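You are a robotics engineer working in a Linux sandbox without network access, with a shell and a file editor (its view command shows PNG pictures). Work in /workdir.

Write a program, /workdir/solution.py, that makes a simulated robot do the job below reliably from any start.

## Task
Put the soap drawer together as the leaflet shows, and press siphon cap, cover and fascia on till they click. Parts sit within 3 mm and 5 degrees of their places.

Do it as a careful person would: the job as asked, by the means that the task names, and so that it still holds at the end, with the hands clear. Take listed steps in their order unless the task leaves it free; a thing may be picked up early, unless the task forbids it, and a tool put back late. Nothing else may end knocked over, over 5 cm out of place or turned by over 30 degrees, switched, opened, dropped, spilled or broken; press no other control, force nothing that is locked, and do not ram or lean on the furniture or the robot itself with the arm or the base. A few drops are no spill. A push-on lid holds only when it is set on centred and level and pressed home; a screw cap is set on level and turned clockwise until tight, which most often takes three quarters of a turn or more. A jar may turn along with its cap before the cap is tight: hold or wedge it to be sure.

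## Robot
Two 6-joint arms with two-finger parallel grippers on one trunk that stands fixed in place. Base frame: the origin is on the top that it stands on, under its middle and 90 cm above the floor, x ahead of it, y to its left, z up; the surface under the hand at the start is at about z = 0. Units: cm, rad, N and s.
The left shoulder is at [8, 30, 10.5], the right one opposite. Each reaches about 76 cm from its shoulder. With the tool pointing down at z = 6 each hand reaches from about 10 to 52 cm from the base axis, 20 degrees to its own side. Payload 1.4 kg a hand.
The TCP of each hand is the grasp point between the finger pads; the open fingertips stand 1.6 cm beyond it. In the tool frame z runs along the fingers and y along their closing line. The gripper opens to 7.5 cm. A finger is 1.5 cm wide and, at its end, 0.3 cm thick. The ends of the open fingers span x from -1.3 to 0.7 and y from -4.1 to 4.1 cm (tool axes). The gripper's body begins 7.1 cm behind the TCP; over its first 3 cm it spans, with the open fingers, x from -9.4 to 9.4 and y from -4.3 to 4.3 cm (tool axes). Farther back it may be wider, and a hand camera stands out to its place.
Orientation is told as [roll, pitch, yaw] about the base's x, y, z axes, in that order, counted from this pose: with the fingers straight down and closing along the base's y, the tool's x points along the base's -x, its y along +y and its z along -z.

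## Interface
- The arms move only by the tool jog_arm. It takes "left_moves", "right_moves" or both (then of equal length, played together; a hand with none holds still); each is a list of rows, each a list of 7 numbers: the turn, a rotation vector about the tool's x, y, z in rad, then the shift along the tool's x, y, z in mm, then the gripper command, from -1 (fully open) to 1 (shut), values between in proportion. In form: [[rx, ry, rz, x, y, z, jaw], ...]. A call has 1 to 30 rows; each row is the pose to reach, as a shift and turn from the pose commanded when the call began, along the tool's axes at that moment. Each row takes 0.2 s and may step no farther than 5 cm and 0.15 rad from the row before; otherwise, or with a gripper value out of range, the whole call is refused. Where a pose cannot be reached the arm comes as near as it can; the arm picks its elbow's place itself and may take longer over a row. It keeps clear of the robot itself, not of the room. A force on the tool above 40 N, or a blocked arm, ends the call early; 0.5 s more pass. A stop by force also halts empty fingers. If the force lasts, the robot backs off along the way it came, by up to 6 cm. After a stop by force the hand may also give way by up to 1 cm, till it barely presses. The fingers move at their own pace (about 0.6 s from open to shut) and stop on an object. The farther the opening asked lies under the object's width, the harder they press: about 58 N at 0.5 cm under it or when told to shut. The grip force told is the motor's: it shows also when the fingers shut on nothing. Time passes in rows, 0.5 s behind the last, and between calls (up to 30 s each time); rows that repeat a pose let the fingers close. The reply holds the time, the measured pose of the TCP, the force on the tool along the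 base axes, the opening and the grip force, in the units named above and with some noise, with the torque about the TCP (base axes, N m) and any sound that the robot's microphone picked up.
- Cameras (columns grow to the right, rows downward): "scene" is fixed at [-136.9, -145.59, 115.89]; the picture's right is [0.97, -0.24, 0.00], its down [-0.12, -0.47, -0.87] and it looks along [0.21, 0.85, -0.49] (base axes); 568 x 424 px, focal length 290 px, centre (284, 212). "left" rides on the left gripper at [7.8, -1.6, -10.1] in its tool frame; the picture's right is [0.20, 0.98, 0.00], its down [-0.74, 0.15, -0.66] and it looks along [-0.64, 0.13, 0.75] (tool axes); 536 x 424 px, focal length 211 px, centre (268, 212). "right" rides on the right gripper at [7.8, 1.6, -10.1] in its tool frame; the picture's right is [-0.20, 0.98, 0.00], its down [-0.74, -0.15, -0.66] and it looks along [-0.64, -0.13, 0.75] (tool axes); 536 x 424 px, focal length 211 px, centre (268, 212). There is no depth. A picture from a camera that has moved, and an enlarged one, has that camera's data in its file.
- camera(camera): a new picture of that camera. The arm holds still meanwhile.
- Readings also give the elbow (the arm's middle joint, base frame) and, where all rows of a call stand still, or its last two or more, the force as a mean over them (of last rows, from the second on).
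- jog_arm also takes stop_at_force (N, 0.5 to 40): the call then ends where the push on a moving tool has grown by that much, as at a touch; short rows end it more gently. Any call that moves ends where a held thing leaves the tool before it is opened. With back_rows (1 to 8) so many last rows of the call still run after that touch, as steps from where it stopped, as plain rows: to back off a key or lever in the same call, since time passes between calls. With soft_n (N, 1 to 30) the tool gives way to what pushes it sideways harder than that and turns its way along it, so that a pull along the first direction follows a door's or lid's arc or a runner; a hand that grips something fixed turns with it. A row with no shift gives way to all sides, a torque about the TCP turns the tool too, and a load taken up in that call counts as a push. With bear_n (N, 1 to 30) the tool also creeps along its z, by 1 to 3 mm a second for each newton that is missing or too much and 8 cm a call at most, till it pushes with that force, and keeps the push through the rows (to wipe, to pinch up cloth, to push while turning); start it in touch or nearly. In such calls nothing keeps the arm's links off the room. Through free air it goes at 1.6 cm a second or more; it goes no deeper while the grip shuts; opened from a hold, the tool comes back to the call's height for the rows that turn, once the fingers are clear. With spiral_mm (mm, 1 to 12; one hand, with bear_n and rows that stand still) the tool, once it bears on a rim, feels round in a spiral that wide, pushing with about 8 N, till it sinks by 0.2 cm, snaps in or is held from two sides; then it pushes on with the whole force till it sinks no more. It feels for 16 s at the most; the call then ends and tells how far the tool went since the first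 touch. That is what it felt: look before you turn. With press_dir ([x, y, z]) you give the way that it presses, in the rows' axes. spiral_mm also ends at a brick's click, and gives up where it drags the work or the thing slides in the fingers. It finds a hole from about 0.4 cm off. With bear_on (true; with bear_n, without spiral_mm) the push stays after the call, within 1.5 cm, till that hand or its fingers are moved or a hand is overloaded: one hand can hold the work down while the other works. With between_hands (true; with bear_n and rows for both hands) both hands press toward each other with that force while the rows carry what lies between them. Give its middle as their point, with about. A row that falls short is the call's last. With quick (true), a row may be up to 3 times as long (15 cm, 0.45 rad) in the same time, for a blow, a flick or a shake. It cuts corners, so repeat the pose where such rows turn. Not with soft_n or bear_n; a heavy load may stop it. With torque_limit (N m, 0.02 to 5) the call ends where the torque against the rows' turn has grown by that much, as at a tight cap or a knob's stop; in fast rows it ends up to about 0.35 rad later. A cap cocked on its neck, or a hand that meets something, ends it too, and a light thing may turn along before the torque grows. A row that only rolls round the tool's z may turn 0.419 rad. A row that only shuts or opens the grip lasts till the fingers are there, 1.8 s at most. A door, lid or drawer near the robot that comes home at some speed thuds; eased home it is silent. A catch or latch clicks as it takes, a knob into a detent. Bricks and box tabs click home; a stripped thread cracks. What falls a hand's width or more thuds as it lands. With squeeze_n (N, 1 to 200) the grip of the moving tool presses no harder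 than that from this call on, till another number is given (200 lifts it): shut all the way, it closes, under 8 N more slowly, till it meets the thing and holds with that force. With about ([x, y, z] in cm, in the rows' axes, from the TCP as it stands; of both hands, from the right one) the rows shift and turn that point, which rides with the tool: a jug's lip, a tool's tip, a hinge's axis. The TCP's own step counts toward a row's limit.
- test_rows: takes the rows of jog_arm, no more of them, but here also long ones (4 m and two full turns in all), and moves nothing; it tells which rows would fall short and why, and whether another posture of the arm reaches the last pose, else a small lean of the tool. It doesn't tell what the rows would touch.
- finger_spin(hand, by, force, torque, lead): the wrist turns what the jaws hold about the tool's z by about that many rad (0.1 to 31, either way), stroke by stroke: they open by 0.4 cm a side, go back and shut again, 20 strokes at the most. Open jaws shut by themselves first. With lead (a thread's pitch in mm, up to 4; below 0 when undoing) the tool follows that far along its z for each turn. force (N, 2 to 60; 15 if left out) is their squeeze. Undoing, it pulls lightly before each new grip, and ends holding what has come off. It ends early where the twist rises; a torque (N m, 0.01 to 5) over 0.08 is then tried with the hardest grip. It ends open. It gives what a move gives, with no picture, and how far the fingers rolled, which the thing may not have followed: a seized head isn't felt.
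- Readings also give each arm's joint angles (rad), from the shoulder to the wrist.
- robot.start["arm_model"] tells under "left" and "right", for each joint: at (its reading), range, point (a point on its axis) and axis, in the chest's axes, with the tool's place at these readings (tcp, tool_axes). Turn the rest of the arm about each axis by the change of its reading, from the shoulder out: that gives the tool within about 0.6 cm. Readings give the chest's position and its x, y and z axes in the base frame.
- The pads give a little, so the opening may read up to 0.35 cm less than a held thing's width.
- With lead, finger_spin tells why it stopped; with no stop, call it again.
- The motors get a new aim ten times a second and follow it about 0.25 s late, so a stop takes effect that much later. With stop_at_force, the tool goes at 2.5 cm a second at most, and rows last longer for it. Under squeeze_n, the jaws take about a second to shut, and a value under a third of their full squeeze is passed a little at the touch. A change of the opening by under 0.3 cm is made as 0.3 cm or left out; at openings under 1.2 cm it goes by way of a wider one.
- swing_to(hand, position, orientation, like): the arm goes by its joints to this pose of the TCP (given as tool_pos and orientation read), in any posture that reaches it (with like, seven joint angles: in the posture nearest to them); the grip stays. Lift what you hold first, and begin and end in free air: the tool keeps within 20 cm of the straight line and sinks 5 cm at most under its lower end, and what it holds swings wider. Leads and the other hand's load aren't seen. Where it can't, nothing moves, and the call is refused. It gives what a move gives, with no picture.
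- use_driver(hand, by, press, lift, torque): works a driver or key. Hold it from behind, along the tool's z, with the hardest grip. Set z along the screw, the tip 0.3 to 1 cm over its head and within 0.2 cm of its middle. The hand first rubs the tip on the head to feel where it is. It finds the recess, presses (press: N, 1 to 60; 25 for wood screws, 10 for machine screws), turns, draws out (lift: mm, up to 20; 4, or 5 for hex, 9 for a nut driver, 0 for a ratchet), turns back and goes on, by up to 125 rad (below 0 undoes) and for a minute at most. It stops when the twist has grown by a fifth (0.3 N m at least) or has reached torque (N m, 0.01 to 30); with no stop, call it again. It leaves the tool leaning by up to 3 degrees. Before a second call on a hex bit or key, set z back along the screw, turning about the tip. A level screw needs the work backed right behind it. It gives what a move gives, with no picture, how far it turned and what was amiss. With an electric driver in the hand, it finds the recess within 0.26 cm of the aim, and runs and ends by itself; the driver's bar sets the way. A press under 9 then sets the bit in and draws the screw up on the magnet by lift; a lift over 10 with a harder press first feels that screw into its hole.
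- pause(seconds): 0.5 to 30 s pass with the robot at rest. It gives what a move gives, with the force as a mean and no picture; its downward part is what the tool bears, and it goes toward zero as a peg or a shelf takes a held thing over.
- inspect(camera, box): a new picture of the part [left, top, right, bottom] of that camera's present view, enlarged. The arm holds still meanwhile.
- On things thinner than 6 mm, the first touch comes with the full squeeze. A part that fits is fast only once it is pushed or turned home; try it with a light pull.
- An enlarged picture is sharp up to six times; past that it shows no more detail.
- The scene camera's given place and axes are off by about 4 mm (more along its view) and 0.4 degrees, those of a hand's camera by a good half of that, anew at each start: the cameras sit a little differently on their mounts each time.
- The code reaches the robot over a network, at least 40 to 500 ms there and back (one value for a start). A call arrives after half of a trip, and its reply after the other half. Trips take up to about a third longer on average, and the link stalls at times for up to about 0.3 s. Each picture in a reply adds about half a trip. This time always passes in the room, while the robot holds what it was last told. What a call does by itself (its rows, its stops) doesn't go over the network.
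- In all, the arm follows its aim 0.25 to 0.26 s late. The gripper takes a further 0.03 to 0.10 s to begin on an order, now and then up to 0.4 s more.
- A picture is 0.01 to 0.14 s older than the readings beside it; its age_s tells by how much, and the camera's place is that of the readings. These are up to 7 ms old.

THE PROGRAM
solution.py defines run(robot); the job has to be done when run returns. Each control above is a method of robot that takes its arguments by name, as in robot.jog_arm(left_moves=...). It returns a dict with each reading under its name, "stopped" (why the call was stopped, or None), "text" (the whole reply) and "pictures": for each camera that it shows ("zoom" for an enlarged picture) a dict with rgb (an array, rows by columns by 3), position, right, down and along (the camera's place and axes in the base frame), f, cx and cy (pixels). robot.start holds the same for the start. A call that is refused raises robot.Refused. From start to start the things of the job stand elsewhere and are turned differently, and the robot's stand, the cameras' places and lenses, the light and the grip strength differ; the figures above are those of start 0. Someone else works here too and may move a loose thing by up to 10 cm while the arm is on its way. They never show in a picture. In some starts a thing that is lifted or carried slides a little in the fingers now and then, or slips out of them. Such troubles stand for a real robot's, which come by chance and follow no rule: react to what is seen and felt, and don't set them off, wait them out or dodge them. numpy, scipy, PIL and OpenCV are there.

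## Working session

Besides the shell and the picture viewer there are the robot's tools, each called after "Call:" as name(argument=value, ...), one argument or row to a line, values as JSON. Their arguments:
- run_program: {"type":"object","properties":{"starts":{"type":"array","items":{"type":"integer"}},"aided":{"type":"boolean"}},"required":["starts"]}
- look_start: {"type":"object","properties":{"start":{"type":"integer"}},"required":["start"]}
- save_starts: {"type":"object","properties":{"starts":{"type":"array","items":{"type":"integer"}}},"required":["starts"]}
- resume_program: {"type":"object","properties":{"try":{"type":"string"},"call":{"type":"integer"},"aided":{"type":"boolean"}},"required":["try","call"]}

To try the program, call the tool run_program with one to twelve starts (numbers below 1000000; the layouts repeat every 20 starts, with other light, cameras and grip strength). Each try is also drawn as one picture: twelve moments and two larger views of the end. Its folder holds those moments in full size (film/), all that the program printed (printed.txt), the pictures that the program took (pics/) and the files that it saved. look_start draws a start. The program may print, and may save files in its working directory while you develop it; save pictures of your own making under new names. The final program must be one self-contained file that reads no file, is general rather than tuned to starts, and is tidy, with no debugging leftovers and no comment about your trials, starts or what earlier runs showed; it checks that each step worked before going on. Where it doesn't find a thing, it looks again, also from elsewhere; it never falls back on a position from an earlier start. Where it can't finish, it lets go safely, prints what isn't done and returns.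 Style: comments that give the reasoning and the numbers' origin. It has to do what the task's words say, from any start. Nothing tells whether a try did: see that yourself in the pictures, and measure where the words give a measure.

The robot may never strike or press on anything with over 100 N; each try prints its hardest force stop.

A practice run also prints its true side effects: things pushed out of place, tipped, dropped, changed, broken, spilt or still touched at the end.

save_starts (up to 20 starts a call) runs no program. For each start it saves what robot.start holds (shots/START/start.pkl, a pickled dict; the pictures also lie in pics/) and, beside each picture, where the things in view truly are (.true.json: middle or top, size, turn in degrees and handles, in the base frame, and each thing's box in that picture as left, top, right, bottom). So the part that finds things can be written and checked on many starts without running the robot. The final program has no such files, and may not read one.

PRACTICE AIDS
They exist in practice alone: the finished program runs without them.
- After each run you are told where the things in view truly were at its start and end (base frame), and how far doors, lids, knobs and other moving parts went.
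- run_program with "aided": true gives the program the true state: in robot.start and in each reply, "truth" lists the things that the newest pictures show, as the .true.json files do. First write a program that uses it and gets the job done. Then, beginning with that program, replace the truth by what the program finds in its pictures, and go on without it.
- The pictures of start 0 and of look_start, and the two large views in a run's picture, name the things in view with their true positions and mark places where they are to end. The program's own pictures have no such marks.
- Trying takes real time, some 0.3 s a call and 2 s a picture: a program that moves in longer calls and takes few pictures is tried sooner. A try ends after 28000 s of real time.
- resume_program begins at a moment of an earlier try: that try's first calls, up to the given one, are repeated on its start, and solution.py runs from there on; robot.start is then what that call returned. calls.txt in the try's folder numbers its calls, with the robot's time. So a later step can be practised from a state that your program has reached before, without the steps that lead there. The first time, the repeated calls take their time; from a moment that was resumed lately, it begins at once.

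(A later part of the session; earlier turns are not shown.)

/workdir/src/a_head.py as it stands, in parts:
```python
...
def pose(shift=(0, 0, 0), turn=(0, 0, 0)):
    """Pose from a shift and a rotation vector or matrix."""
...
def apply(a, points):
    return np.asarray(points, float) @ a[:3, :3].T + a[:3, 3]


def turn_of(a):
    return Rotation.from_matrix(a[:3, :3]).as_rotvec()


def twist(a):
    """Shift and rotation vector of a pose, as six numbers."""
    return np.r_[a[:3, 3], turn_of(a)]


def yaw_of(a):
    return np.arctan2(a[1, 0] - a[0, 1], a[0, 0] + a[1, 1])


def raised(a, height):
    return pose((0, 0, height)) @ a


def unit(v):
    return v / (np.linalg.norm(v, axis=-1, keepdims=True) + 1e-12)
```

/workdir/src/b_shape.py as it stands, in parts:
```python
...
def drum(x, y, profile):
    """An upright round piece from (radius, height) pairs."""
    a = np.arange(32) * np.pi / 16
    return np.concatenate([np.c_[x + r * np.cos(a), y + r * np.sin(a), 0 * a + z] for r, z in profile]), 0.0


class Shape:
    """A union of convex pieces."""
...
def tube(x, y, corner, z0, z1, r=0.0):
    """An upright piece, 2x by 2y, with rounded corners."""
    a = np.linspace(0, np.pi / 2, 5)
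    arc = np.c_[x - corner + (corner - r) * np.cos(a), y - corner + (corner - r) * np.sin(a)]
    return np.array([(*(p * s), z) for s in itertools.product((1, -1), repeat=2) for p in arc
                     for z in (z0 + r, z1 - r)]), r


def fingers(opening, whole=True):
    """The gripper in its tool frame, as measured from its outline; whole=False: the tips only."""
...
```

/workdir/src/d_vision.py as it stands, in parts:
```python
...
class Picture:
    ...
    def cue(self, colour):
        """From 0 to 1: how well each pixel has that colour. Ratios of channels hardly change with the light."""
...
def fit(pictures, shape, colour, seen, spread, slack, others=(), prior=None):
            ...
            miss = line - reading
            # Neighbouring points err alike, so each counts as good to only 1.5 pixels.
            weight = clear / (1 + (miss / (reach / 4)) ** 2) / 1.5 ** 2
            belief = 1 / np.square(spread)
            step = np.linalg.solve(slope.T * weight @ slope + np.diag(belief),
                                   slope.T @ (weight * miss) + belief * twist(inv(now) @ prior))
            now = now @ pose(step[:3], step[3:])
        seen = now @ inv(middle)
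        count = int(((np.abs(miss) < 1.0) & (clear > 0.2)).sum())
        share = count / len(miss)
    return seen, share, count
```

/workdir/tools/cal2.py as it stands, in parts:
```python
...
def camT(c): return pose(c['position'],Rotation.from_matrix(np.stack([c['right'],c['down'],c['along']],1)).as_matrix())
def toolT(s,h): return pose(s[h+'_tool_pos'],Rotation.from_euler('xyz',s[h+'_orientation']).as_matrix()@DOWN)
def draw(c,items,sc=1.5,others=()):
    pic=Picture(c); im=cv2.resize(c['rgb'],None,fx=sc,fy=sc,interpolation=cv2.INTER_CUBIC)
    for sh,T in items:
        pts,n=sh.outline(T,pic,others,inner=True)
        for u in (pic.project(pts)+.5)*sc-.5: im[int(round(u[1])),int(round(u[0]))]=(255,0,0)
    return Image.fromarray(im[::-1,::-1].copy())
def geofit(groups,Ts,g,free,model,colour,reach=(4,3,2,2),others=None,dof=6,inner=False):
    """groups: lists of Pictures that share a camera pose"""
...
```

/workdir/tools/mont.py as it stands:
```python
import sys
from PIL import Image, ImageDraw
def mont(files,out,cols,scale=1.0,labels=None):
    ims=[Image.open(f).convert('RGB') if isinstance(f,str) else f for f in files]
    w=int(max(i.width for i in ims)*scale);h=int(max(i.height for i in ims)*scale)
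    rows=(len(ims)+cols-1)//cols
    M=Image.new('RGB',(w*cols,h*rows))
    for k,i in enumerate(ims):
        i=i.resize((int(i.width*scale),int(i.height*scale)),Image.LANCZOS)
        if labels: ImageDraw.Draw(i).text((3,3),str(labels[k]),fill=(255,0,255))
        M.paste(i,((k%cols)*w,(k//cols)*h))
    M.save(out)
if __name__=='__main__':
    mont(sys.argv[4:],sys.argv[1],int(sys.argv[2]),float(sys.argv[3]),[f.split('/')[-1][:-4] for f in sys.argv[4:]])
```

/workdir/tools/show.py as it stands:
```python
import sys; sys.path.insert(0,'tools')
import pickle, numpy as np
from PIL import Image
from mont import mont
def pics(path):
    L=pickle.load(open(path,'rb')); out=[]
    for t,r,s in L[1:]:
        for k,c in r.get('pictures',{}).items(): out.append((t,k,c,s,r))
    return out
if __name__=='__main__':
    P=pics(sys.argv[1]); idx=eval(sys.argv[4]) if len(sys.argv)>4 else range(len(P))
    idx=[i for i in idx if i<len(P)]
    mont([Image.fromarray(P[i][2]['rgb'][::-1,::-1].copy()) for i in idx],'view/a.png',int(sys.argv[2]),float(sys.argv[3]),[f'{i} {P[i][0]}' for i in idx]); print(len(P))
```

View /workdir/view/a.png

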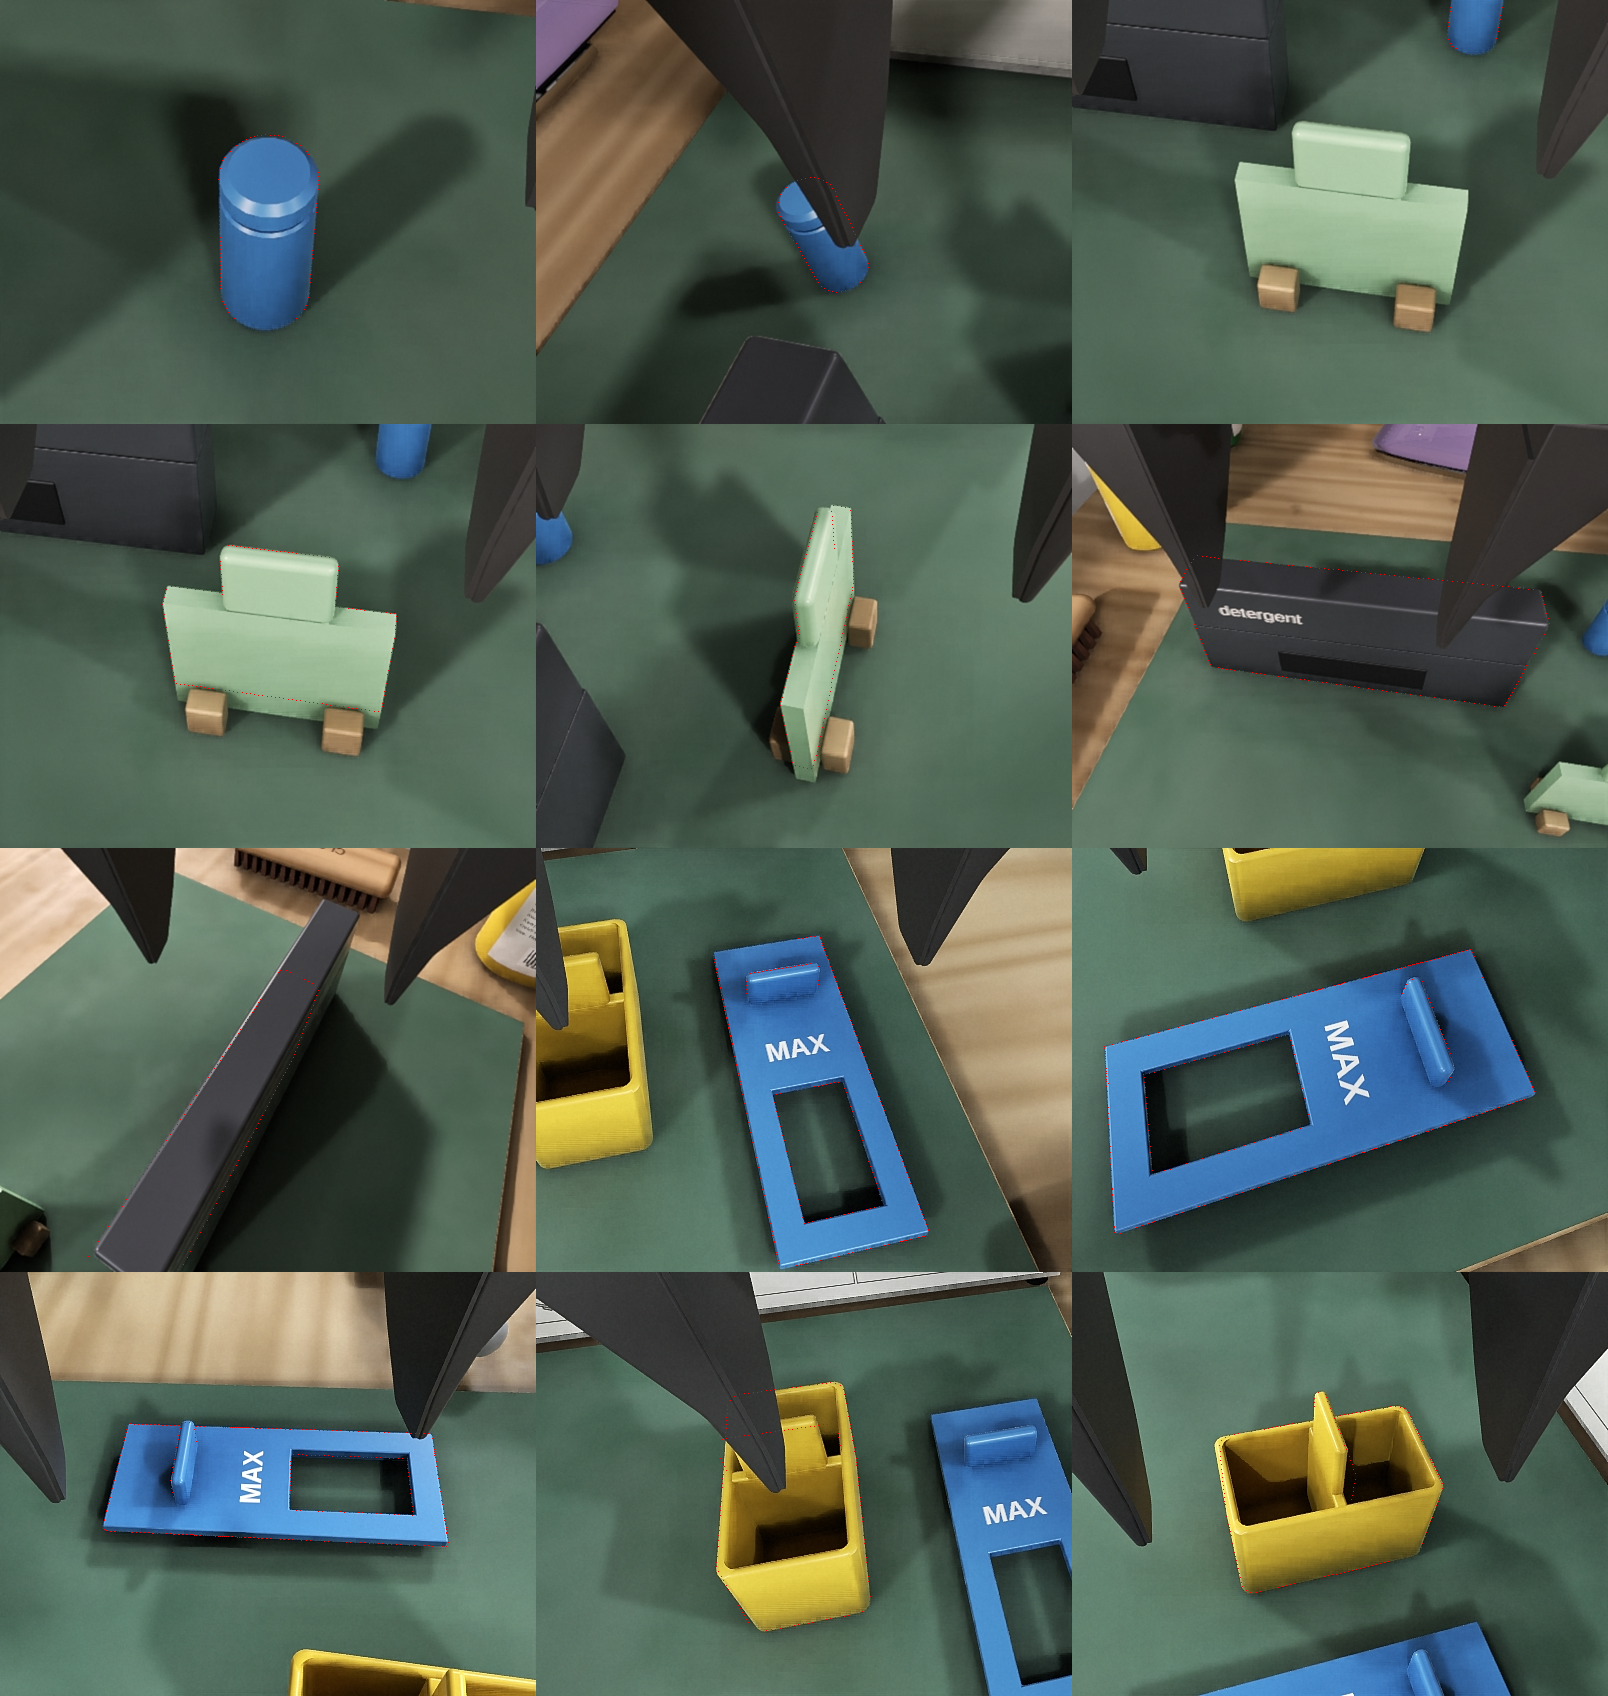

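```bash
cd /workdir; cat > tools/tubcal2.py <<'E'
from cal2 import *
g=dict(w=7.5,t=.25,xf=-8.83,xb=11.07,xl=-11.28,z0=1.0,z1=1.25,d1=1.467,d2=-2.85,xc=2.976,r=.08,px=-10.07,py=5.,ph=4.9,pr=.45,tx=.46,ty=-.69,th=4.9,tr=.45,c=.15)
def model(g):
    w,t,xf,xb,z0,z1,r=[g[k] for k in 'w t xf xb z0 z1 r'.split()]; h=6.4
    peg=lambda x,y,rr,hh:drum(x,y,[(rr,z1),(rr,hh-g['c']),(rr-g['c'],hh)])
    return Shape([box(g['xl'],xb,-w,w,z0,z1,r),box(xf,xb,w-t,w,z0,h,r),box(xf,xb,-w,-w+t,z0,h,r),box(xf,xf+t,-w,w,z0,h,r),box(xb-t,xb,-w,w,z0,h,r),
      box(xf,xb,g['d1']-t/2,g['d1']+t/2,z0,h,r),box(xf,xb,g['d2']-t/2,g['d2']+t/2,z0,h,r),box(g['xc']-t/2,g['xc']+t/2,g['d2'],g['d1'],z0,h,r),
      peg(g['px'],g['py'],g['pr'],g['ph']),peg(g['px'],-g['py'],g['pr'],g['ph']),peg(g['tx'],g['ty'],g['tr'],g['th'])])
if __name__=='__main__':
    Gs=[];Ts=[];Os=[];raw=[]
    P=pics('runs/004_start4/log.pkl'); T4=pickle.load(open('tools/tub.pkl','rb'))[1]
    for G in ([0,1,2],[3,4,5],[6,7],[8,9,10],[11,12,13],[14,15]):
        Gs.append([Picture(P[i][2]) for i in G]);Ts.append(T4[G[1]]);Os.append([(fingers(7.7),inv(camT(P[G[0]][2]))@toolT(P[G[0]][3],'left'))]); raw.append([P[i][2] for i in G])
    P=pics('runs/006_start7/log.pkl'); T6=pickle.load(open('runs/006_start7/T.pkl','rb'))
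    for a,b in ((0,6),(6,10),(10,14),(14,18),(18,22),(22,25)):
        Gs.append([Picture(P[i][2]) for i in range(a,b)]);Ts.append(T6[a]);Os.append([(fingers(7.7),inv(camT(P[a][2]))@toolT(P[a][3],'left'))]); raw.append([P[i][2] for i in range(a,b)])
    g,Ts=geofit(Gs,Ts,g,'t xf xb xl z0 z1 d1 d2 xc px py ph pr tx ty th tr r'.split(),model,'white',reach=(5,3,2,2),others=Os,inner=True)
    pickle.dump((g,Ts),open('tools/tub2.pkl','wb'))
    sh=model(g)
    for G,T,O in zip(Gs,Ts,Os):
        T1,s,n=fit(G[:1],sh,'white',T@pose((.2,-.2,.1),(.01,0,.01)),[3,3,3,.1,.1,.1],.7,O); print(round(s,2),n,10*twist(inv(T)@T1)[:3],np.degrees(turn_of(inv(T)@T1)))
    mont([draw(raw[a][b],[(sh,Ts[a])],1) for a,b in ((6,1),(7,2),(8,2),(9,1),(11,1),(11,2))],'view/a.png',3)
E
time python3 tools/tubcal2.py
```

```text
med 0.126 10339 {'t': '0.294~0.002', 'xf': '-8.830~0.050', 'xb': '11.123~0.050', 'xl': '-11.221~0.050', 'z0': '0.885~0.006', 'z1': '1.311~0.007', 'd1': '1.454~0.002', 'd2': '-2.855~0.002', 'xc': '2.997~0.050', 'px': '-10.057~0.050', 'py': '4.993~0.003', 'ph': '4.909~0.009', 'pr': '0.409~0.001', 'tx': '0.478~0.050', 'ty': '-0.704~0.002', 'th': '4.816~0.011', 'tr': '0.408~0.001', 'r': '0.126~0.004'}
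0.94 217 [-0.238 -0.096  0.625] [-0.082 -0.012 -0.006]
0.95 231 [-0.051 -0.021  0.352] [-0.035  0.02   0.006]
0.98 163 [ 0.026 -0.055  0.142] [-0.08  -0.037 -0.007]
0.97 325 [-0.172  0.061  0.325] [0.091 0.035 0.048]
0.96 300 [-0.058 -0.142  0.384] [-0.077  0.091  0.013]
0.9 207 [-0.25  -0.182  0.433] [-0.099 -0.107 -0.087]
1.0 174 [-0.133 -0.112  0.496] [-0.141  0.039 -0.011]
0.97 208 [-0.39   0.029  0.877] [ 0.002  0.11  -0.004]
0.9 309 [-0.44   0.175  0.471] [ 0.335  0.492 -0.031]
0.99 198 [ 0.276 -0.121  0.483] [ 0.     0.095 -0.002]
0.99 201 [ 0.191 -0.185  0.769] [-0.2    0.102  0.012]
0.86 201 [-0.74  -0.262  0.629] [-0.148 -0.002 -0.078]
real	0m13.938s
user	0m24.179s
sys	0m0.543s
```

View /workdir/view/a.png

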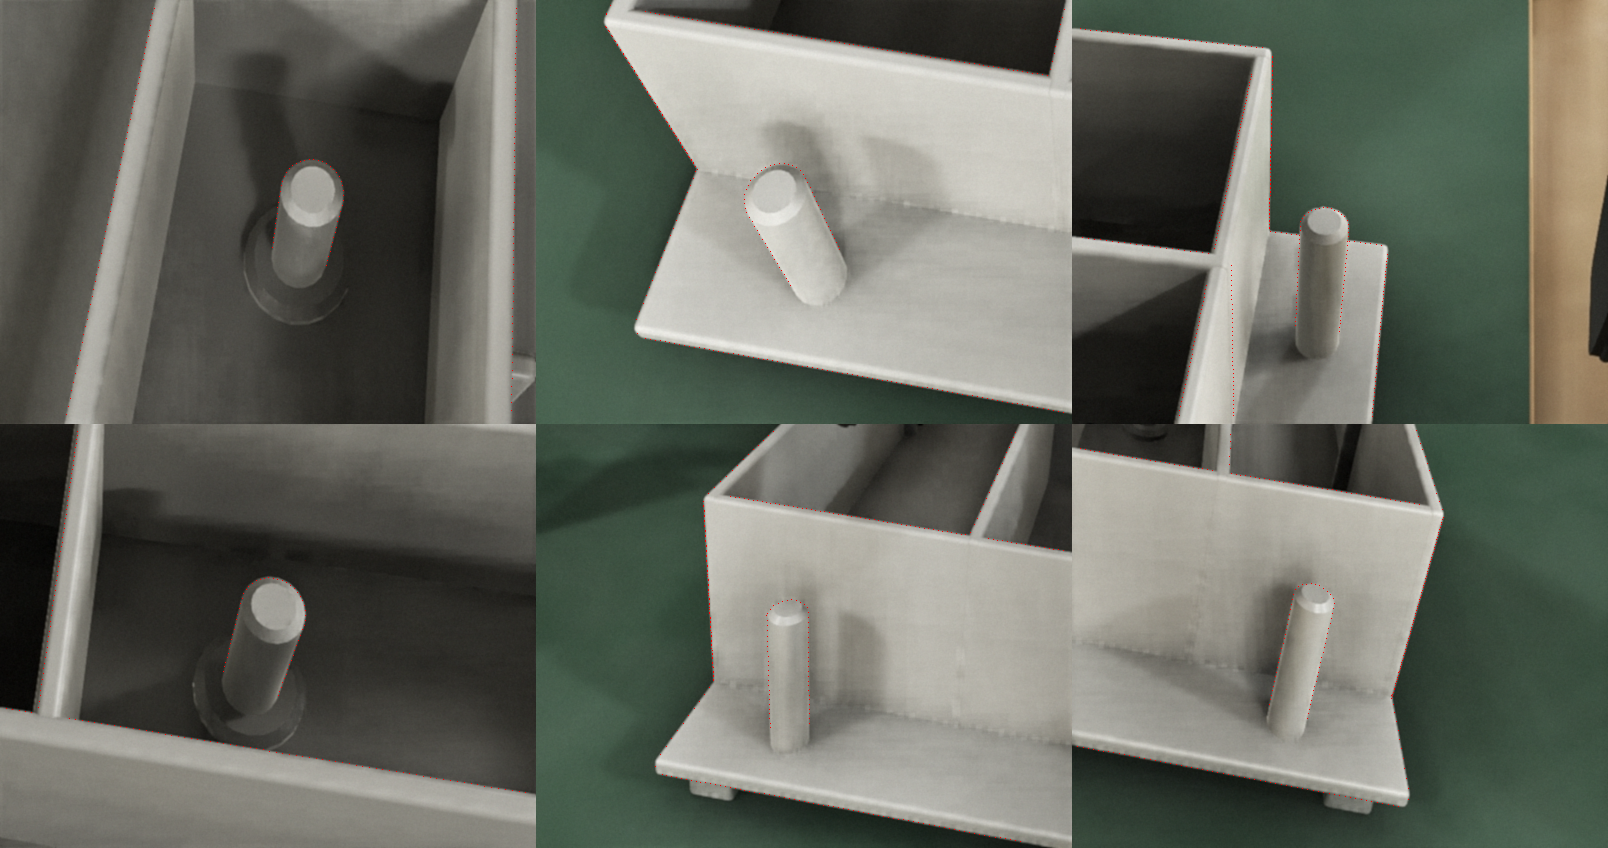

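```bash
cd /workdir; cat > src/c_parts.py <<'E'
# ---------------------------------------------------------------------------------- the kit
# Sizes were measured by fitting these shapes to enlarged pictures from several sides. Each thing's
# frame lies under its middle, on what it stands on; x runs from the drawer's front to its back.

BOARD = 0.9  # height of the project board's top
RIM = 6.4  # the tub's rim and its floor, over the board
FLOOR = 1.3


class Thing:
    """place: its frame in the tub's when it is home; entry: from how high it is guided there.

    grip: where the middle of the fingertips' end belongs; width: what the fingers hold there.
    """

    def __init__(self, name, colour, pieces, place=(0, 0, 0), entry=0.0, grip=(0, 0, 0), width=0.0, clicks=False):
        self.name, self.colour, self.shape = name, colour, Shape(pieces)
        self.place, self.entry, self.grip, self.width, self.clicks = pose(place), entry, np.array(grip), width, clicks


def peg(x, y, top):
    return drum(x, y, [(0.41, FLOOR), (0.41, top - 0.15), (0.26, top)])


TUB = Thing("tub", "white", [
    box(-11.2, 11.14, -7.5, 7.5, 0.9, FLOOR, 0.12),  # floor and front ledge
    *(box(-8.81, 11.14, y - 0.15, y + 0.15, 0.9, RIM, 0.12) for y in (-7.35, -2.85, 1.45, 7.35)),
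    *(box(x - 0.15, x + 0.15, -7.5, 7.5, 0.9, RIM, 0.12) for x in (-8.66, 10.99)),
    box(2.87, 3.17, -2.85, 1.45, 0.9, RIM, 0.12),  # back wall of the softener cell
    peg(0.5, -0.7, 4.8), peg(-10.04, 5.0, 4.9), peg(-10.04, -5.0, 4.9)])  # siphon tube, fascia pins
CAP = Thing("siphon cap", "blue", [drum(0, 0, [(0.8, 0), (0.85, 0.05), (0.85, 3.73), (0.74, 3.9)])],
            place=(0.5, -0.7, 1.5), entry=3.3, grip=(0, 0, 2.7), width=1.7, clicks=True)
COVER = Thing("softener cover", "blue", [
    box(-6, -5, -2.3, 2.3, 0.8, 1.1), box(-0.6, 6, -2.3, 2.3, 0.8, 1.1),  # the plate around its window
    box(-6, 6, 1.3, 2.3, 0.8, 1.1), box(-6, 6, -2.3, -1.3, 0.8, 1.1),
    box(3.1, 3.6, -1.4, 1.4, 0.9, 2.6, 0.15)],
    place=(-2.82, -0.7, RIM - 0.8), entry=0.8, grip=(3.35, 0, 1.4), width=0.5, clicks=True)
GATE = Thing("liquid gate", "mint", [box(-0.25, 0.25, -2.7, 2.7, 0, 4.8), box(-0.25, 0.25, -1.3, 1.3, 4.6, 6.8, 0.15)],
             place=(5.12, 4.4, FLOOR), entry=5.1, grip=(0, 0, 5.3), width=0.5)
INSERT = Thing("bleach insert", "yellow", [tube(3.5, 2.0, 0.45, 0, 4.6, 0.1), box(-0.17, 0.17, -1.3, 1.3, 4.4, 6.6, 0.1)],
               place=(-4.9, -5.1, FLOOR), entry=5.4, grip=(0, 0, 5.1), width=0.35)
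FASCIA = Thing("drawer fascia", "black", [box(-1.1, 1.1, -8.5, 8.5, 0, 7.4, 0.12)],
               place=(-10.04, 0, FLOOR), entry=5.4, grip=(0, 0, 5.8), width=2.2, clicks=True)
PARTS = (CAP, COVER, GATE, INSERT, FASCIA)


E
python3 - <<'E'
s=open('/workdir/src/d_vision.py').read()
s=s.replace('''        count = int(((np.abs(miss) < 1.0) & (clear > 0.2)).sum())
        share = count / len(miss)
    return seen, share, count
''','''        # A shape that has slid along its long edges still lies on most of them, so the share is
        # taken for the level direction that is held worst.
        hit = (np.abs(miss) < 1.0) & (clear > 0.2)
        hold = unit(slope[:, :2])
        share = np.linalg.eigvals(np.linalg.solve(hold.T @ hold + np.eye(2), hold[hit].T @ hold[hit])).real.min()
        count = int(hit.sum())
    return seen, share, count
''')
s+='''def upright(at):
    return pose((at[0, 3], at[1, 3], BOARD), (0, 0, yaw_of(at)))


def tub_guesses(picture, eye, tilts):
    """Likely poses of the tub in the camera: the pattern of its rims, matched in the rims' plane."""
    cell, cells, inner = 0.3, 200, 88
    pattern = np.zeros((4, inner, inner), np.float32)  # brightness falls toward +y, -y, +x, -x

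    def index(value):
        return int(round(value / cell + inner / 2))

    for k, y in ((0, 7.5), (0, 1.6), (0, -2.7), (0, -7.2), (1, 7.2), (1, 1.3), (1, -3.0), (1, -7.5)):
        pattern[k, index(-8.8):index(11.1), index(y)] = 1
    for k, x, y0, y1 in ((2, 11.1, -7.5, 7.5), (2, -8.5, -7.5, 7.5), (2, 3.2, -2.7, 1.3), (3, 10.8, -7.5, 7.5), (3, 2.9, -2.7, 1.3)):
        pattern[k, index(x), index(y0):index(y1)] = 1
    grey = np.log(picture.rgb.min(2) + 20)
    lens = np.array([[picture.f, 0, picture.centre[0]], [0, picture.f, picture.centre[1]], [0, 0, 1]])
    grid = np.array([[cell, 0, -cells * cell / 2], [0, cell, -cells * cell / 2], [0, 0, 1]])
    ahead = eye[:2, 3] + 16 * unit(eye[:2, 2])  # the middle of what the camera sees of the board
    guesses = []
    for a, b, yaw in itertools.product(tilts, tilts, np.radians(np.arange(-33, 34, 3))):
        plane = inv(pose(eye[:3, 3], pose(turn=(a, b, 0))[:3, :3] @ eye[:3, :3])) @ pose((*ahead, BOARD + RIM), (0, 0, yaw))
        flat = cv2.warpPerspective(grey, lens @ plane[:3, [1, 0, 3]] @ grid, (cells, cells),
                                   flags=cv2.INTER_LINEAR | cv2.WARP_INVERSE_MAP, borderMode=cv2.BORDER_REPLICATE)
        dx, dy = np.gradient(flat)
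        match = sum(cv2.matchTemplate(cv2.dilate(np.clip(slope, 0, 0.12), np.ones((1, 3) if k < 2 else (3, 1))),
                                      pattern[k], cv2.TM_CCORR) for k, slope in enumerate((-dy, dy, -dx, dx)))
        best = np.array(np.unravel_index(match.argmax(), match.shape))
        guesses.append((match.max(), plane @ pose((*((best + (inner - cells) / 2) * cell), -RIM))))
    return [seen for _, seen in sorted(guesses, key=lambda g: -g[0])[:4]]


def part_guesses(picture, eye, part, others):
    """Likely poses of a part in the camera: its silhouette, laid over each patch of its colour."""
    shape = part.shape
    free = ~cv2.dilate(np.uint8(np.any([s.mask(at, picture) for s, at in others], axis=0)), np.ones((5, 5))).astype(bool)
    patches = cv2.morphologyEx(np.uint8((picture.cue(part.colour) > 0.5) & free), cv2.MORPH_OPEN, np.ones((2, 2)))
    count, labels, stats, centres = cv2.connectedComponentsWithStats(cv2.dilate(patches, np.ones((3, 3))))

    def on_board(pixel):
        ray = eye[:3, :3] @ picture.ray(pixel)
        return eye[:2, 3] + ray[:2] * (BOARD + shape.middle[2] - eye[2, 3]) / min(ray[2], -0.05)

    guesses = []
    for k in range(1, count):
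        aim = on_board(centres[k])
        if stats[k, 4] < 60 or not 12 < aim[0] < 52 or np.linalg.norm(aim - eye[:2, 3]) > 36:
            continue
        patch = (labels == k) & (patches > 0)
        for yaw in [0] if part is CAP else np.radians(np.arange(-45, 46, 9)):
            at = pose((*aim, BOARD), (0, 0, yaw))
            for _ in range(4):
                seen = inv(eye) @ at
                mask = shape.mask(seen, picture) & free
                moments = cv2.moments(np.uint8(mask), True)
                if not 0.3 < moments["m00"] / stats[k, 4] < 5:
                    break
                at[:2, 3] += aim - on_board(np.array([moments["m10"], moments["m01"]]) / moments["m00"])
            else:
                guesses.append(((mask & patch).sum() / (mask | patch).sum(), seen))
    return [seen for overlap, seen in sorted(guesses, key=lambda g: -g[0])[:4] if overlap > 0.35]


'''
open('/workdir/src/d_vision.py','w').write(s)
E
cat > src/e_hand.py <<'E'
# ---------------------------------------------------------------------------------- the arms

OPEN = 7.5
JOINTS = [0, 1, 3, 4, 5, 6]  # the third of the seven readings is no joint


class Trouble(Exception):
    """A step did not work out."""


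class Hand:
    """One arm. Its poses are in the board's true frame: the readings, corrected by joint offsets."""

    def __init__(self, robot, side, readings):
        self.robot, self.side, self.readings = robot, side, readings
        model = robot.start["arm_model"][side]
        chest = pose(robot.start["chest position"], np.transpose(robot.start["chest axes"]))
        self.zero = np.array(model["at"])[JOINTS]
        self.limits = np.array(model["range"])[JOINTS]
        self.points = apply(chest, np.array(model["point"])[JOINTS])
        self.axes = unit(np.array(model["axis"])[JOINTS] @ chest[:3, :3].T)
        self.home = chest @ pose(model["tcp"], Rotation.from_matrix(np.transpose(model["tool_axes"])).as_matrix())
        camera = robot.start["pictures"][side]
        axes = Rotation.from_matrix(np.transpose([camera[k] for k in ("right", "down", "along")])).as_matrix()
        self.mount = inv(self.read_pose()) @ pose(camera["position"], axes)  # the camera in the tool's frame
        self.offsets = np.zeros(6)
        self.jaw = -1.0
        self.part = None  # what it holds, and that part's pose in the tool's frame
        self.held = None

    # -- kinematics

    def read(self, name):
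        return self.readings[f"{self.side}_{name}"]

    def read_pose(self):
        return pose(self.read("tool_pos"), Rotation.from_euler("xyz", self.read("orientation")).as_matrix() @ DOWN)

    def joints(self):
        return np.array(self.read("joint angles"))[JOINTS]

    def forward(self, joints, slope=False):
        chain, axes, points = np.eye(4), [], []
        for axis, point, angle in zip(self.axes, self.points, joints - self.zero):
            axes.append(chain[:3, :3] @ axis)
            points.append(chain[:3, :3] @ point + chain[:3, 3])
            link = pose(turn=axis * angle)
            link[:3, 3] = point - link[:3, :3] @ point
            chain = chain @ link
        tool = chain @ self.home
        return (tool, np.c_[np.cross(axes, tool[:3, 3] - points), axes].T) if slope else tool

    def azimuth(self, point):
        return np.arctan2(*(point[:2] - self.points[0, :2])[::-1])

    def solve(self, target, joints=None):
        """Joint readings that put the tool at target, and the least room (rad) left to a joint's end."""
        if joints is None:  # elbow up, tool down, facing the target
            joints = np.array([self.azimuth(target[:3, 3]) * self.axes[0, 2], 0.4, 1.4, 1.3, 1.57, 0.0])
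        scale = np.array([1, 1, 1, 20, 20, 20])  # a turn counts as a shift at 20 cm
        for _ in range(30):
            tool, slope = self.forward(joints + self.offsets, True)
            miss = scale * np.r_[target[:3, 3] - tool[:3, 3], turn_of(target @ inv(tool))]
            if np.abs(miss).max() < 0.003:
                joints[5] = (joints[5] + np.pi) % (2 * np.pi) - np.pi
                return joints, np.minimum(joints - self.limits[:, 0], self.limits[:, 1] - joints).min()
            slope = scale[:, None] * slope
            step = np.linalg.solve(slope.T @ slope + 0.3 * np.eye(6), slope.T @ miss)
            joints = joints + step * min(1, 0.5 / np.abs(step).max())
        return joints, -1.0

    def leaned(self, target, joints=None):
        """Like solve; but where the wrist can't point down that high, the tool leans outward."""
        azimuth = self.azimuth(target[:3, 3])
        for lean in np.arange(0, 1.0, 0.04):
            turn = pose(turn=(lean * np.sin(azimuth), -lean * np.cos(azimuth), 0))[:3, :3]
            found, room = self.solve(pose(target[:3, 3], turn @ target[:3, :3]), None if joints is None else joints.copy())
            if room > -1 and self.limits[3, 1] - found[3] > 0.04:
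                return np.clip(found, self.limits[:, 0] + 0.03, self.limits[:, 1] - 0.03)
        raise Trouble(f"the {self.side} hand can't reach {target[:3, 3].round()}")

    def tool(self, joints=None, read=None):
        """The tool's true pose. The read pose is finer than the joint readings, so it is kept as the base."""
        joints, read = (self.joints(), self.read_pose()) if joints is None else (joints, read)
        return self.forward(joints + self.offsets) @ inv(self.forward(joints)) @ read

    def eye(self):
        return self.tool() @ self.mount

    def gripper(self):
        """The gripper's shape and its pose in the camera."""
        return fingers(self.read("opening")), inv(self.mount)

    # -- moving

    def jog(self, rows, **options):
        reply = self.robot.jog_arm(**{f"{self.side}_moves": [[float(v) for v in row] for row in rows]}, **options)
        self.readings.update(reply)
        return reply

    def follow(self, steps, **options):
        """Go through a list of joint readings, and let the arm settle at the last."""
        before = self.read_pose()
        steps = [self.forward(joints) for joints in steps]
        steps.append(steps[-1])
        for first in range(0, len(steps), 30):
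            rows = [inv(before) @ step for step in steps[first:first + 30]]
            reply = self.jog([[*turn_of(row), *row[:3, 3] * 10, self.jaw] for row in rows], **options)
            if reply["stopped"]:
                break
            before = before @ rows[-1]
        return reply

    def line(self, targets, pace=2.0):
        """Joint readings along straight lines through the targets, at most pace cm apart."""
        steps = [self.joints()]
        here = self.tool()
        for target in targets:
            start, end = steps[-1], self.leaned(target)
            count = max(np.linalg.norm(target[:3, 3] - here[:3, 3]) / pace, np.abs(end - start)[[0, 4, 5]].sum() / 0.11,
                        np.linalg.norm(turn_of(inv(here) @ self.forward(end + self.offsets))) / 0.11)
            for share in np.linspace(0, 1, int(count) + 2)[1:-1]:
                # The turn follows the joints, so that the wrist goes round the way it can.
                joints = start + share * (end - start)
                point = here[:3, 3] + share * (target[:3, 3] - here[:3, 3])
                steps.append(self.leaned(pose(point, self.forward(joints + self.offsets)[:3, :3]), joints))
            steps.append(end)
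            here = self.forward(end + self.offsets)
        return steps[1:]

    def move(self, *targets, pace=2.0, **options):
        return self.follow(self.line(targets, pace), **options)

    def grip(self, opening):
        self.jaw = float(np.clip(1 - 2 * opening / OPEN, -1, 1))
        return self.jog([[0, 0, 0, 0, 0, 0, self.jaw]] * 2)

    # -- seeing

    def look(self, points=None, margin=0.0):
        """A picture; enlarged so that it just holds these points (camera frame) and margin cm more."""
        if points is not None:
            camera = self.robot.start["pictures"][self.side]
            size = np.array(camera["rgb"].shape[1::-1])
            depth = np.maximum(points[:, 2:], 2)
            at = (camera["cx"], camera["cy"]) + camera["f"] * points[:, :2] / depth
            low = np.clip((at - margin * camera["f"] / depth).min(0), 0, size)
            high = np.clip((at + margin * camera["f"] / depth).max(0), 0, size)
            span = np.ceil(size * max(((high - low) / size).max(), 1 / 5.9))  # sharp up to six times
            if span[0] < 0.9 * size[0]:
                corner = np.clip((low + high - span) // 2, 0, size - span)
                reply = self.robot.inspect(camera=self.side, box=[int(v) for v in (*corner, *(corner + span))])
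                return Picture(reply["pictures"]["zoom"])
        return Picture(self.robot.camera(camera=self.side)["pictures"][self.side])

    def find_fingertips(self):
        """The camera sits a few millimetres off on its mount; the fingertips in its picture tell by how much."""
        tips, seen = fingers(self.read("opening"), whole=False), inv(self.mount)
        picture = self.look(apply(seen, [(0.7, y, z) for y in (-4.2, 4.2) for z in (0, 1.6)]), 0.8)
        seen, share, _ = fit([picture], tips, "black", seen, [0.5] * 3 + [1e-4] * 3, 0.6)
        if share > 0.4:
            self.mount = inv(seen)
        return share > 0.4

    def calibrate(self, views):
        """Joint offsets under which the tub stands still and level in all views. Returns the worst miss."""
        def misses(x):
            self.offsets = x[:6]
            tub = pose((x[6], x[7], BOARD), (0, 0, x[8]))
            errors = [twist(inv(tub) @ self.tool(joints, read) @ self.mount @ seen) for joints, read, seen in views]
            # Views agree to about 0.06 cm and 0.004 rad; the offsets are a few degrees.
            return np.r_[(np.array(errors) / ([0.06] * 3 + [0.004] * 3)).ravel(), x[:6] / 0.03]

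        tub = self.tool(*views[-1][:2]) @ self.mount @ views[-1][2]
        result = least_squares(misses, np.r_[self.offsets, tub[:2, 3], yaw_of(tub)], x_scale="jac")
        return np.abs(misses(result.x)[:-6]).max()


E
cat > src/f_job.py <<'E'
# ---------------------------------------------------------------------------------- the job

RESTING = [2.0, 2.0, 0.25, 0.012, 0.012, 0.3]  # how well a calibrated hand knows a standing thing's pose
UNSURE = [3.0, 3.0, 2.0, 0.08, 0.08, 0.3]  # the same before calibration
TRAVEL = 14.0  # at this height the fingertips pass 3 cm over the finished drawer


def pointing(point, yaw=0.0, pitch=0.0):
    """Tool pose: fingers down, turned by yaw; a pitch below 0 points them away from the camera."""
    return pose(point, Rotation.from_euler("yz", (pitch, yaw)).as_matrix() @ DOWN)


def grasp_of(part, yaw, pitch):
    """The tool's pose in the part's frame, with the lowest corner of the fingertips at the grip's height."""
    tool = pointing((0, 0, 0), yaw, pitch)
    pad = apply(tool, (-0.05, 0, 1.1))
    lowest = apply(tool, [(-0.42, 0, 1.6), (0.7, 0, 1.6)])[:, 2].min()
    tool[:3, 3] = part.grip - (pad[0], pad[1], lowest)
    return tool


class Job:
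    def __init__(self, robot):
        self.readings = dict(robot.start)
        self.hands = [Hand(robot, side, self.readings) for side in ("left", "right")]
        self.where = {}  # last seen poses of the tub and the loose parts
        self.home = []  # parts that are in the tub

    # -- knowing where things are

    def things(self, skip=None):
        found = {thing: at for thing, at in self.where.items()}
        found.update({part: self.where[TUB] @ part.place for part in self.home})
        return {thing: at for thing, at in found.items() if thing is not skip}

    def hiding(self, hand, thing):
        """All that may stand between a hand's camera and the thing."""
        to_eye = inv(hand.eye())
        others = [hand.gripper()] + [(other.shape, to_eye @ at) for other, at in self.things(thing).items()]
        if hand.part not in (None, thing):
            others.append((hand.part.shape, inv(hand.mount) @ hand.held))
        return others

    def track(self, hand, thing, slack=0.8, spread=RESTING):
        """The thing's pose as this hand sees it now, if it is about where it was; else None."""
        eye = hand.eye()
        seen = inv(eye) @ self.where[thing]
        picture = hand.look(apply(seen, thing.shape.corners), slack)
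        seen, share, count = fit([picture], thing.shape, thing.colour, seen, spread, slack, self.hiding(hand, thing))
        if share < 0.5 or count < 40:
            return None
        self.where[thing] = upright(eye @ seen)
        return eye @ seen

    def search(self, hand, thing, picture=None, spread=RESTING):
        """Look for the thing in the whole picture."""
        picture, eye, others = picture or hand.look(), hand.eye(), self.hiding(hand, thing)
        if thing is TUB:
            guesses = tub_guesses(picture, eye, np.radians([-6, -3, 0, 3, 6]) if spread is UNSURE else [0])
        else:
            guesses = part_guesses(picture, eye, thing, others)
        fits = [fit([picture], thing.shape, thing.colour, seen, spread, 1.0, others) for seen in guesses]
        before = self.where.get(thing)
        for seen, share, count in sorted(fits, key=lambda f: -f[1] * f[2])[:2]:
            if share > 0.4:
                eye = hand.eye()
                picture = hand.look(apply(seen, thing.shape.corners), 0.8)
                seen, share, count = fit([picture], thing.shape, thing.colour, seen, spread, 0.5, others)
                if share > 0.55 and count > 60:
                    self.where[thing] = upright(eye @ seen)
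                    return eye @ seen
        return None

    def lookouts(self, hand):
        """Poses from which a hand overlooks its side of the board."""
        inward = -np.sign(hand.points[0, 1])
        for azimuth, yaw in ((0.7, 0.2), (0.0, 0.0), (0.7, 0.9), (-0.6, -0.3), (1.0, 0.5), (0.2, 1.2), (0.2, -1.0)):
            point = hand.points[0, :2] + 21 * np.array([np.cos(azimuth), inward * np.sin(azimuth)])
            yield pointing((*point, 16.5), inward * yaw)

    def travel(self, hand, target, **options):
        """Up, across and down, with an empty hand."""
        here = hand.tool()
        top = max(TRAVEL, min(here[2, 3], target[2, 3]))
        way = [raised(at, top - at[2, 3]) for at in (here, target) if at[2, 3] < top - 0.5]
        if hand.move(*way, target, pace=3.0, **options)["stopped"]:
            raise Trouble(f"the {hand.side} hand met something on its way")

    def park(self, hand):
        self.travel(hand, pointing((26, hand.points[0, 1], 15.5)))

    def calibrate(self, hand):
        """Find the tub, and look at it from several postures."""
        tips = hand.find_fingertips()
        for lookout in self.lookouts(hand):
            self.travel(hand, lookout)
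            tips = tips or hand.find_fingertips()
            tub = self.search(hand, TUB, spread=UNSURE)
            if tub is not None:
                break
        else:
            raise Trouble("the tub is nowhere to be seen")
        views = [(hand.joints(), hand.read_pose(), inv(hand.eye()) @ tub)]
        hand.calibrate(views)
        self.where[TUB] = upright(hand.eye() @ views[0][2])
        inward = -np.sign(hand.points[0, 1])
        for reach, yaw, height in ((33, 0.0, 14), (30, 1.5, 15), (24, 1.2, 14), (36, 0.8, 13)):
            middle = self.where[TUB][:2, 3]
            towards = middle - 5 * np.array([np.cos(inward * yaw), np.sin(inward * yaw)]) - hand.points[0, :2]
            if np.linalg.norm(towards) > 40:  # from afar, the camera has to face the tub
                yaw, reach = 0.7 + yaw / 2, reach + 4
            self.travel(hand, pointing((*(hand.points[0, :2] + reach * unit(towards)), height), inward * yaw))
            tub = self.track(hand, TUB, 1.2, UNSURE)
            if tub is None:
                tub = self.search(hand, TUB, spread=UNSURE)
            if tub is None:
                continue
            view = (hand.joints(), hand.read_pose(), inv(hand.eye()) @ tub)
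            views.append(view)
            if hand.calibrate(views) > 8:  # the tub has been moved since the earlier views
                views = [view]
                hand.calibrate(views)
            self.where[TUB] = upright(hand.eye() @ view[2])

    def survey(self, parts):
        """Look around until these parts are found."""
        for part in parts:
            self.where.pop(part, None)
        for lookouts in zip(*map(self.lookouts, self.hands)):
            for hand, lookout in zip(self.hands, lookouts):
                missing = [part for part in parts if part not in self.where]
                if not missing:
                    return
                self.travel(hand, lookout)
                picture = hand.look()
                for part in missing:
                    self.search(hand, part, picture)

    # -- picking up

    def plan(self, part, start, end, entry, hands=None):
        """The hand and grasp that reach both poses with the least lean, as (cost, hand, grasp, start)."""
        options = []
        yaws = [0.0] if part is CAP else [-np.pi / 2, np.pi / 2]
        pitches = [-0.2, -0.35, -0.5] if part is CAP else [0.0, -0.15, 0.15, -0.3, 0.3]
        for hand, yaw in itertools.product(hands or self.hands, yaws):
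            for cost, pitch in enumerate(pitches):
                grasp = grasp_of(part, yaw, pitch)
                if all(hand.solve(raised(at, up) @ grasp)[1] > 0.07
                       for at, up in ((end, entry + 0.6), (end, 0), (start, 2.5), (start, 0))):
                    options.append((cost, hand, grasp))
                    break
        return min(options, key=lambda option: option[0], default=None)

    def pick(self, hand, part, grasp):
        hand.grip(part.width + 3.0)
        self.travel(hand, raised(self.where[part], 4.0) @ grasp)
        for height in (4.0, 2.2, 0.0, 0.0):
            at = self.track(hand, part)
            if at is None:
                raise Trouble(f"the {part.name} is not where it was")
            hand.move(raised(at, height) @ grasp, pace=1.0)
        at = self.track(hand, part)
        hand.grip(0)
        hand.part, hand.held = part, inv(hand.tool()) @ at
        del self.where[part]
        self.check_held(hand)

    def check_held(self, hand):
        part = hand.part
        seen = inv(hand.mount) @ hand.held
        picture = hand.look(apply(seen, part.shape.corners), 0.5)
        seen, share, count = fit([picture], part.shape, part.colour, seen, [0.2] * 3 + [0.03] * 3, 0.4, self.hiding(hand, part))
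        hand.held = hand.mount @ seen


E
cat > tools/dev_tail.py <<'E'

# ======== development only ========
import pickle as _pk, traceback as _tb
_LOG=[]
np.set_printoptions(precision=2,suppress=True,linewidth=170)
class _Spy:
    def __init__(s,r): s._r=r; s.start=r.start; s.Refused=r.Refused; s.n=0; s.truth=r.start.get('truth'); s.last=r.start
    def __getattr__(s,name):
        f=getattr(s._r,name)
        def g(**k):
            r=f(**k); s.n+=1
            if 'truth' in r and r['truth']: s.truth=r['truth']
            if 'left_tool_pos' in r: s.last=r
            for c,p in r.get('pictures',{}).items():
                p['id']=s.n
                _LOG.append(('pic',s.n,k.get('camera'),{a:(b if a!='rgb' else cv2.imencode('.jpg',b,[1,97,cv2.IMWRITE_JPEG_SAMPLING_FACTOR,cv2.IMWRITE_JPEG_SAMPLING_FACTOR_444])[1]) for a,b in p.items()},{a:b for a,b in s.last.items() if a.startswith(('left_','right_'))},r.get('truth')))
            if name not in ('camera','inspect'):
                extra=[l for l in r['text'].split('\n') if not l.startswith(('left_','right_','time_s','chest','left joints','right joints','truth'))]
                _LOG.append(('call',s.n,name,k,{a:b for a,b in r.items() if a not in('pictures','truth')}))
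                if extra: dbg('  !',name,{a:b for a,b in k.items() if 'moves' not in a},' | '.join(extra)[:400])
            return r
        return g
_SPY=[None]
_DBG=[]
def dbg(*a): _DBG.append(f'[{_SPY[0].n}] '+' '.join(str(x) for x in a))
_P0=Picture.__init__
def _pinit(s,d): _P0(s,d); s.id=d.get('id')
Picture.__init__=_pinit
_fit=fit
def fit(pictures,shape,colour,seen,spread,slack,others=(),prior=None):
    out=_fit(pictures,shape,colour,seen,spread,slack,others,prior)
    name=next((t.name for t in (TUB,*PARTS) if t.shape is shape),'other')
    _LOG.append(('fit',[p.id for p in pictures],name,colour,seen,spread,slack,[(o.pieces,a) for o,a in others],prior,out,shape.pieces))
    d=twist(inv(seen@pose(shape.middle))@out[0]@pose(shape.middle))
    dbg('    fit',name,[p.id for p in pictures],f'f={pictures[-1].f:.0f} share {out[1]:.2f} n {out[2]} moved mm',10*d[:3],'deg',np.degrees(d[3:]))
    return out
_run=run
def run(robot):
    _SPY[0]=_Spy(robot)
    try: _run(_SPY[0])
    except Exception: print(_tb.format_exc()[-900:]); dbg(_tb.format_exc())
    finally:
        _pk.dump((robot.start,_LOG),open('log.pkl','wb')); open('dbg.txt','w').write('\n'.join(_DBG)+'\n')
E
cat > tools/exp1.py <<'E'
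def run(robot):
    job=Job(robot); L,R=job.hands
    for h in job.hands:
        m0=h.mount.copy(); job.calibrate(h); job.park(h)
        dbg(h.side,'offsets',np.degrees(h.offsets),'mount',h.mount[:3,3]-m0[:3,3],'tub',twist(job.where[TUB]))
    job.survey(PARTS)
    for p,a in job.where.items(): dbg(p.name,a[:3,3],np.degrees(yaw_of(a)))
    for part in (CAP,GATE,FASCIA,INSERT,COVER):
        for h in job.hands: job.park(h)
        at=job.where[part]
        pl=job.plan(part,at,at,1); c,h,g=pl; o=R if h is L else L
        dbg('PLAN',part.name,c,h.side,twist(g), job.plan(part,at,job.where[TUB]@part.place,part.entry))
        job.pick(h,part,g); dbg('opening',h.read('opening'),h.read('finger_force'),'held vs plan',twist(g@h.held))
        T0=h.tool(); s=1 if h is L else -1
        h.move(raised(T0,2)); job.check_held(h)
        yaw=yaw_of(T0@pose(turn=DOWN))
        h.move(raised(T0,15-T0[2,3]))
        for yw,pt in ((yaw,0),(-s*.75,0),(-s*.75,-.9)):
            h.move(pointing((27,s*9,16 if pt==0 else 19),yw,pt))
            job.travel(o,pointing((26,-s*9,14),s*1.4,-.9))
            pts=apply(inv(o.eye())@h.tool()@h.held,part.shape.corners); o.look(pts,1.5)
        job.park(o)
        h.move(raised(T0,15-T0[2,3]),raised(T0,2)); job.check_held(h); h.move(raised(T0,.05),pace=.5); h.grip(part.width+3)
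        job.where[part]=at; h.part=None
        job.travel(h,raised(T0,15-T0[2,3]))
E
cat > build.sh <<'E'
#!/bin/bash
# usage: build.sh [experiment.py] ; final: build.sh final
cd /workdir
if [ "$1" = final ]; then cat src/[a-z]_*.py > solution.py
else cat src/[a-z]_*.py $1 tools/dev_tail.py > solution.py; fi
python3 -m py_compile solution.py
E
chmod +x build.sh; ./build.sh tools/exp1.py && python3 -c "import solution"
```

```text
(no output)
```

Call:
run_program(
  starts=[7],
  aided=true,
)

```text
start 7: the program ran to its end; ended at 52 s after 28 calls; force stops 0; side effects: none; picture: runs/007_start7/film.png
truly, at the start (base frame, cm): soap drawer tub middle [34.3, 16.0, 4.1], turned -90.0 degrees; liquid gate middle [30.5, 36.0, 4.3], turned -90.0 degrees; bleach insert middle [36.5, -15.0, 4.2], turned -90.0 degrees; siphon cap middle [40.5, 33.0, 2.9], turned -90.0 degrees; softener cover middle [34.5, -22.5, 2.2], turned -90.0 degrees; drawer fascia middle [36.5, 47.5, 4.6], turned -90.0 degrees; green project board middle [34.5, 16.0, 1.1], turned -90.0 degrees; steamer switch middle [55.0, -30.7, 5.6], turned to -0.0 degrees (shut 0.0, open 50.0); garment steamer middle [52.2, -40.4, 11.8], turned -90.0 degrees; steamer lid middle [55.0, -36.7, 15.5], turned to -0.0 degrees (shut 0.0, open 95.0); iron heat dial middle [62.5, 33.5, 7.9], turned to 0.0 degrees (shut 0.0, open 270.0); leaflet middle [59.0, -7.8, 13.7], turned -90.0 degrees; iron middle [62.5, 35.0, 7.6], turned -90.0 degrees; lint roller middle [27.0, -40.0, 2.6], turned -85.0 degrees; steam button middle [55.0, -45.2, 15.2], slid to -0.0 (shut 0.0, open 0.3); garment steamer cord middle [68.1, -43.5, 3.8]
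truly, at the end (base frame, cm): soap drawer tub middle [34.3, 16.0, 4.1], turned -90.0 degrees; liquid gate middle [30.5, 36.0, 4.3], turned -90.0 degrees; bleach insert middle [36.5, -15.0, 4.2], turned -90.0 degrees; siphon cap middle [40.5, 33.0, 2.9], turned -90.0 degrees; softener cover middle [34.5, -22.5, 2.2], turned -90.0 degrees; drawer fascia middle [36.5, 47.5, 4.6], turned -90.0 degrees; green project board middle [34.5, 16.0, 1.1], turned -90.0 degrees; lint roller middle [27.0, -40.0, 2.6], turned -85.0 degrees; garment steamer middle [52.2, -40.4, 11.8], turned -90.0 degrees; steamer lid middle [55.0, -36.7, 15.5], turned to -0.0 degrees (shut 0.0, open 95.0); steamer switch middle [55.0, -30.7, 5.6], turned to -0.0 degrees (shut 0.0, open 50.0); leaflet middle [59.0, -7.8, 13.7], turned -90.0 degrees; clothes brush middle [31.0, 66.0, 1.8], turned -176.0 degrees; iron middle [62.5, 35.0, 7.6], turned -90.0 degrees; kitchen scale middle [33.0, -66.0, 0.9], turned -90.0 degrees; starch spray bottle middle [48.9, 66.0, 11.6], turned -170.0 degrees
truly, parts that move: steamer switch turns from 0 (shut) to 50 (open) degrees: -0 at the start, -0 to -0 on the way, -0 at the end; steamer lid turns from 0 (shut) to 95 (open) degrees: -0 at the start, -0 to -0 on the way, -0 at the end; iron heat dial turns from 0 (shut) to 270 (open) degrees: 0 at the start, 0 to 0 on the way, 0 at the end; steam button slides from 0 (shut) to 3 (open) mm: -0 at the start, -0 to -0 on the way, -0 at the end; kitchen scale tare button slides from 0 (shut) to 2 (open) mm: -0 at the start, -0 to -0 on the way, -0 at the end; starch trigger turns from 0 (shut) to 20 (open) degrees: -0 at the start, -0 to -0 on the way, -0 at the end
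Traceback (most recent call last):
  File "solution.py", line 805, in run
    try: _run(_SPY[0])
         ~~~~^^^^^^^^^
  File "solution.py", line 744, in run
    m0=h.mount.copy(); job.calibrate(h); job.park(h)
                       ~~~~~~~~~~~~~^^^
  File "solution.py", line 666, in calibrate
    raise Trouble("the tub is nowhere to be seen")
<run_path>.Trouble: the tub is nowhere to be seen
```

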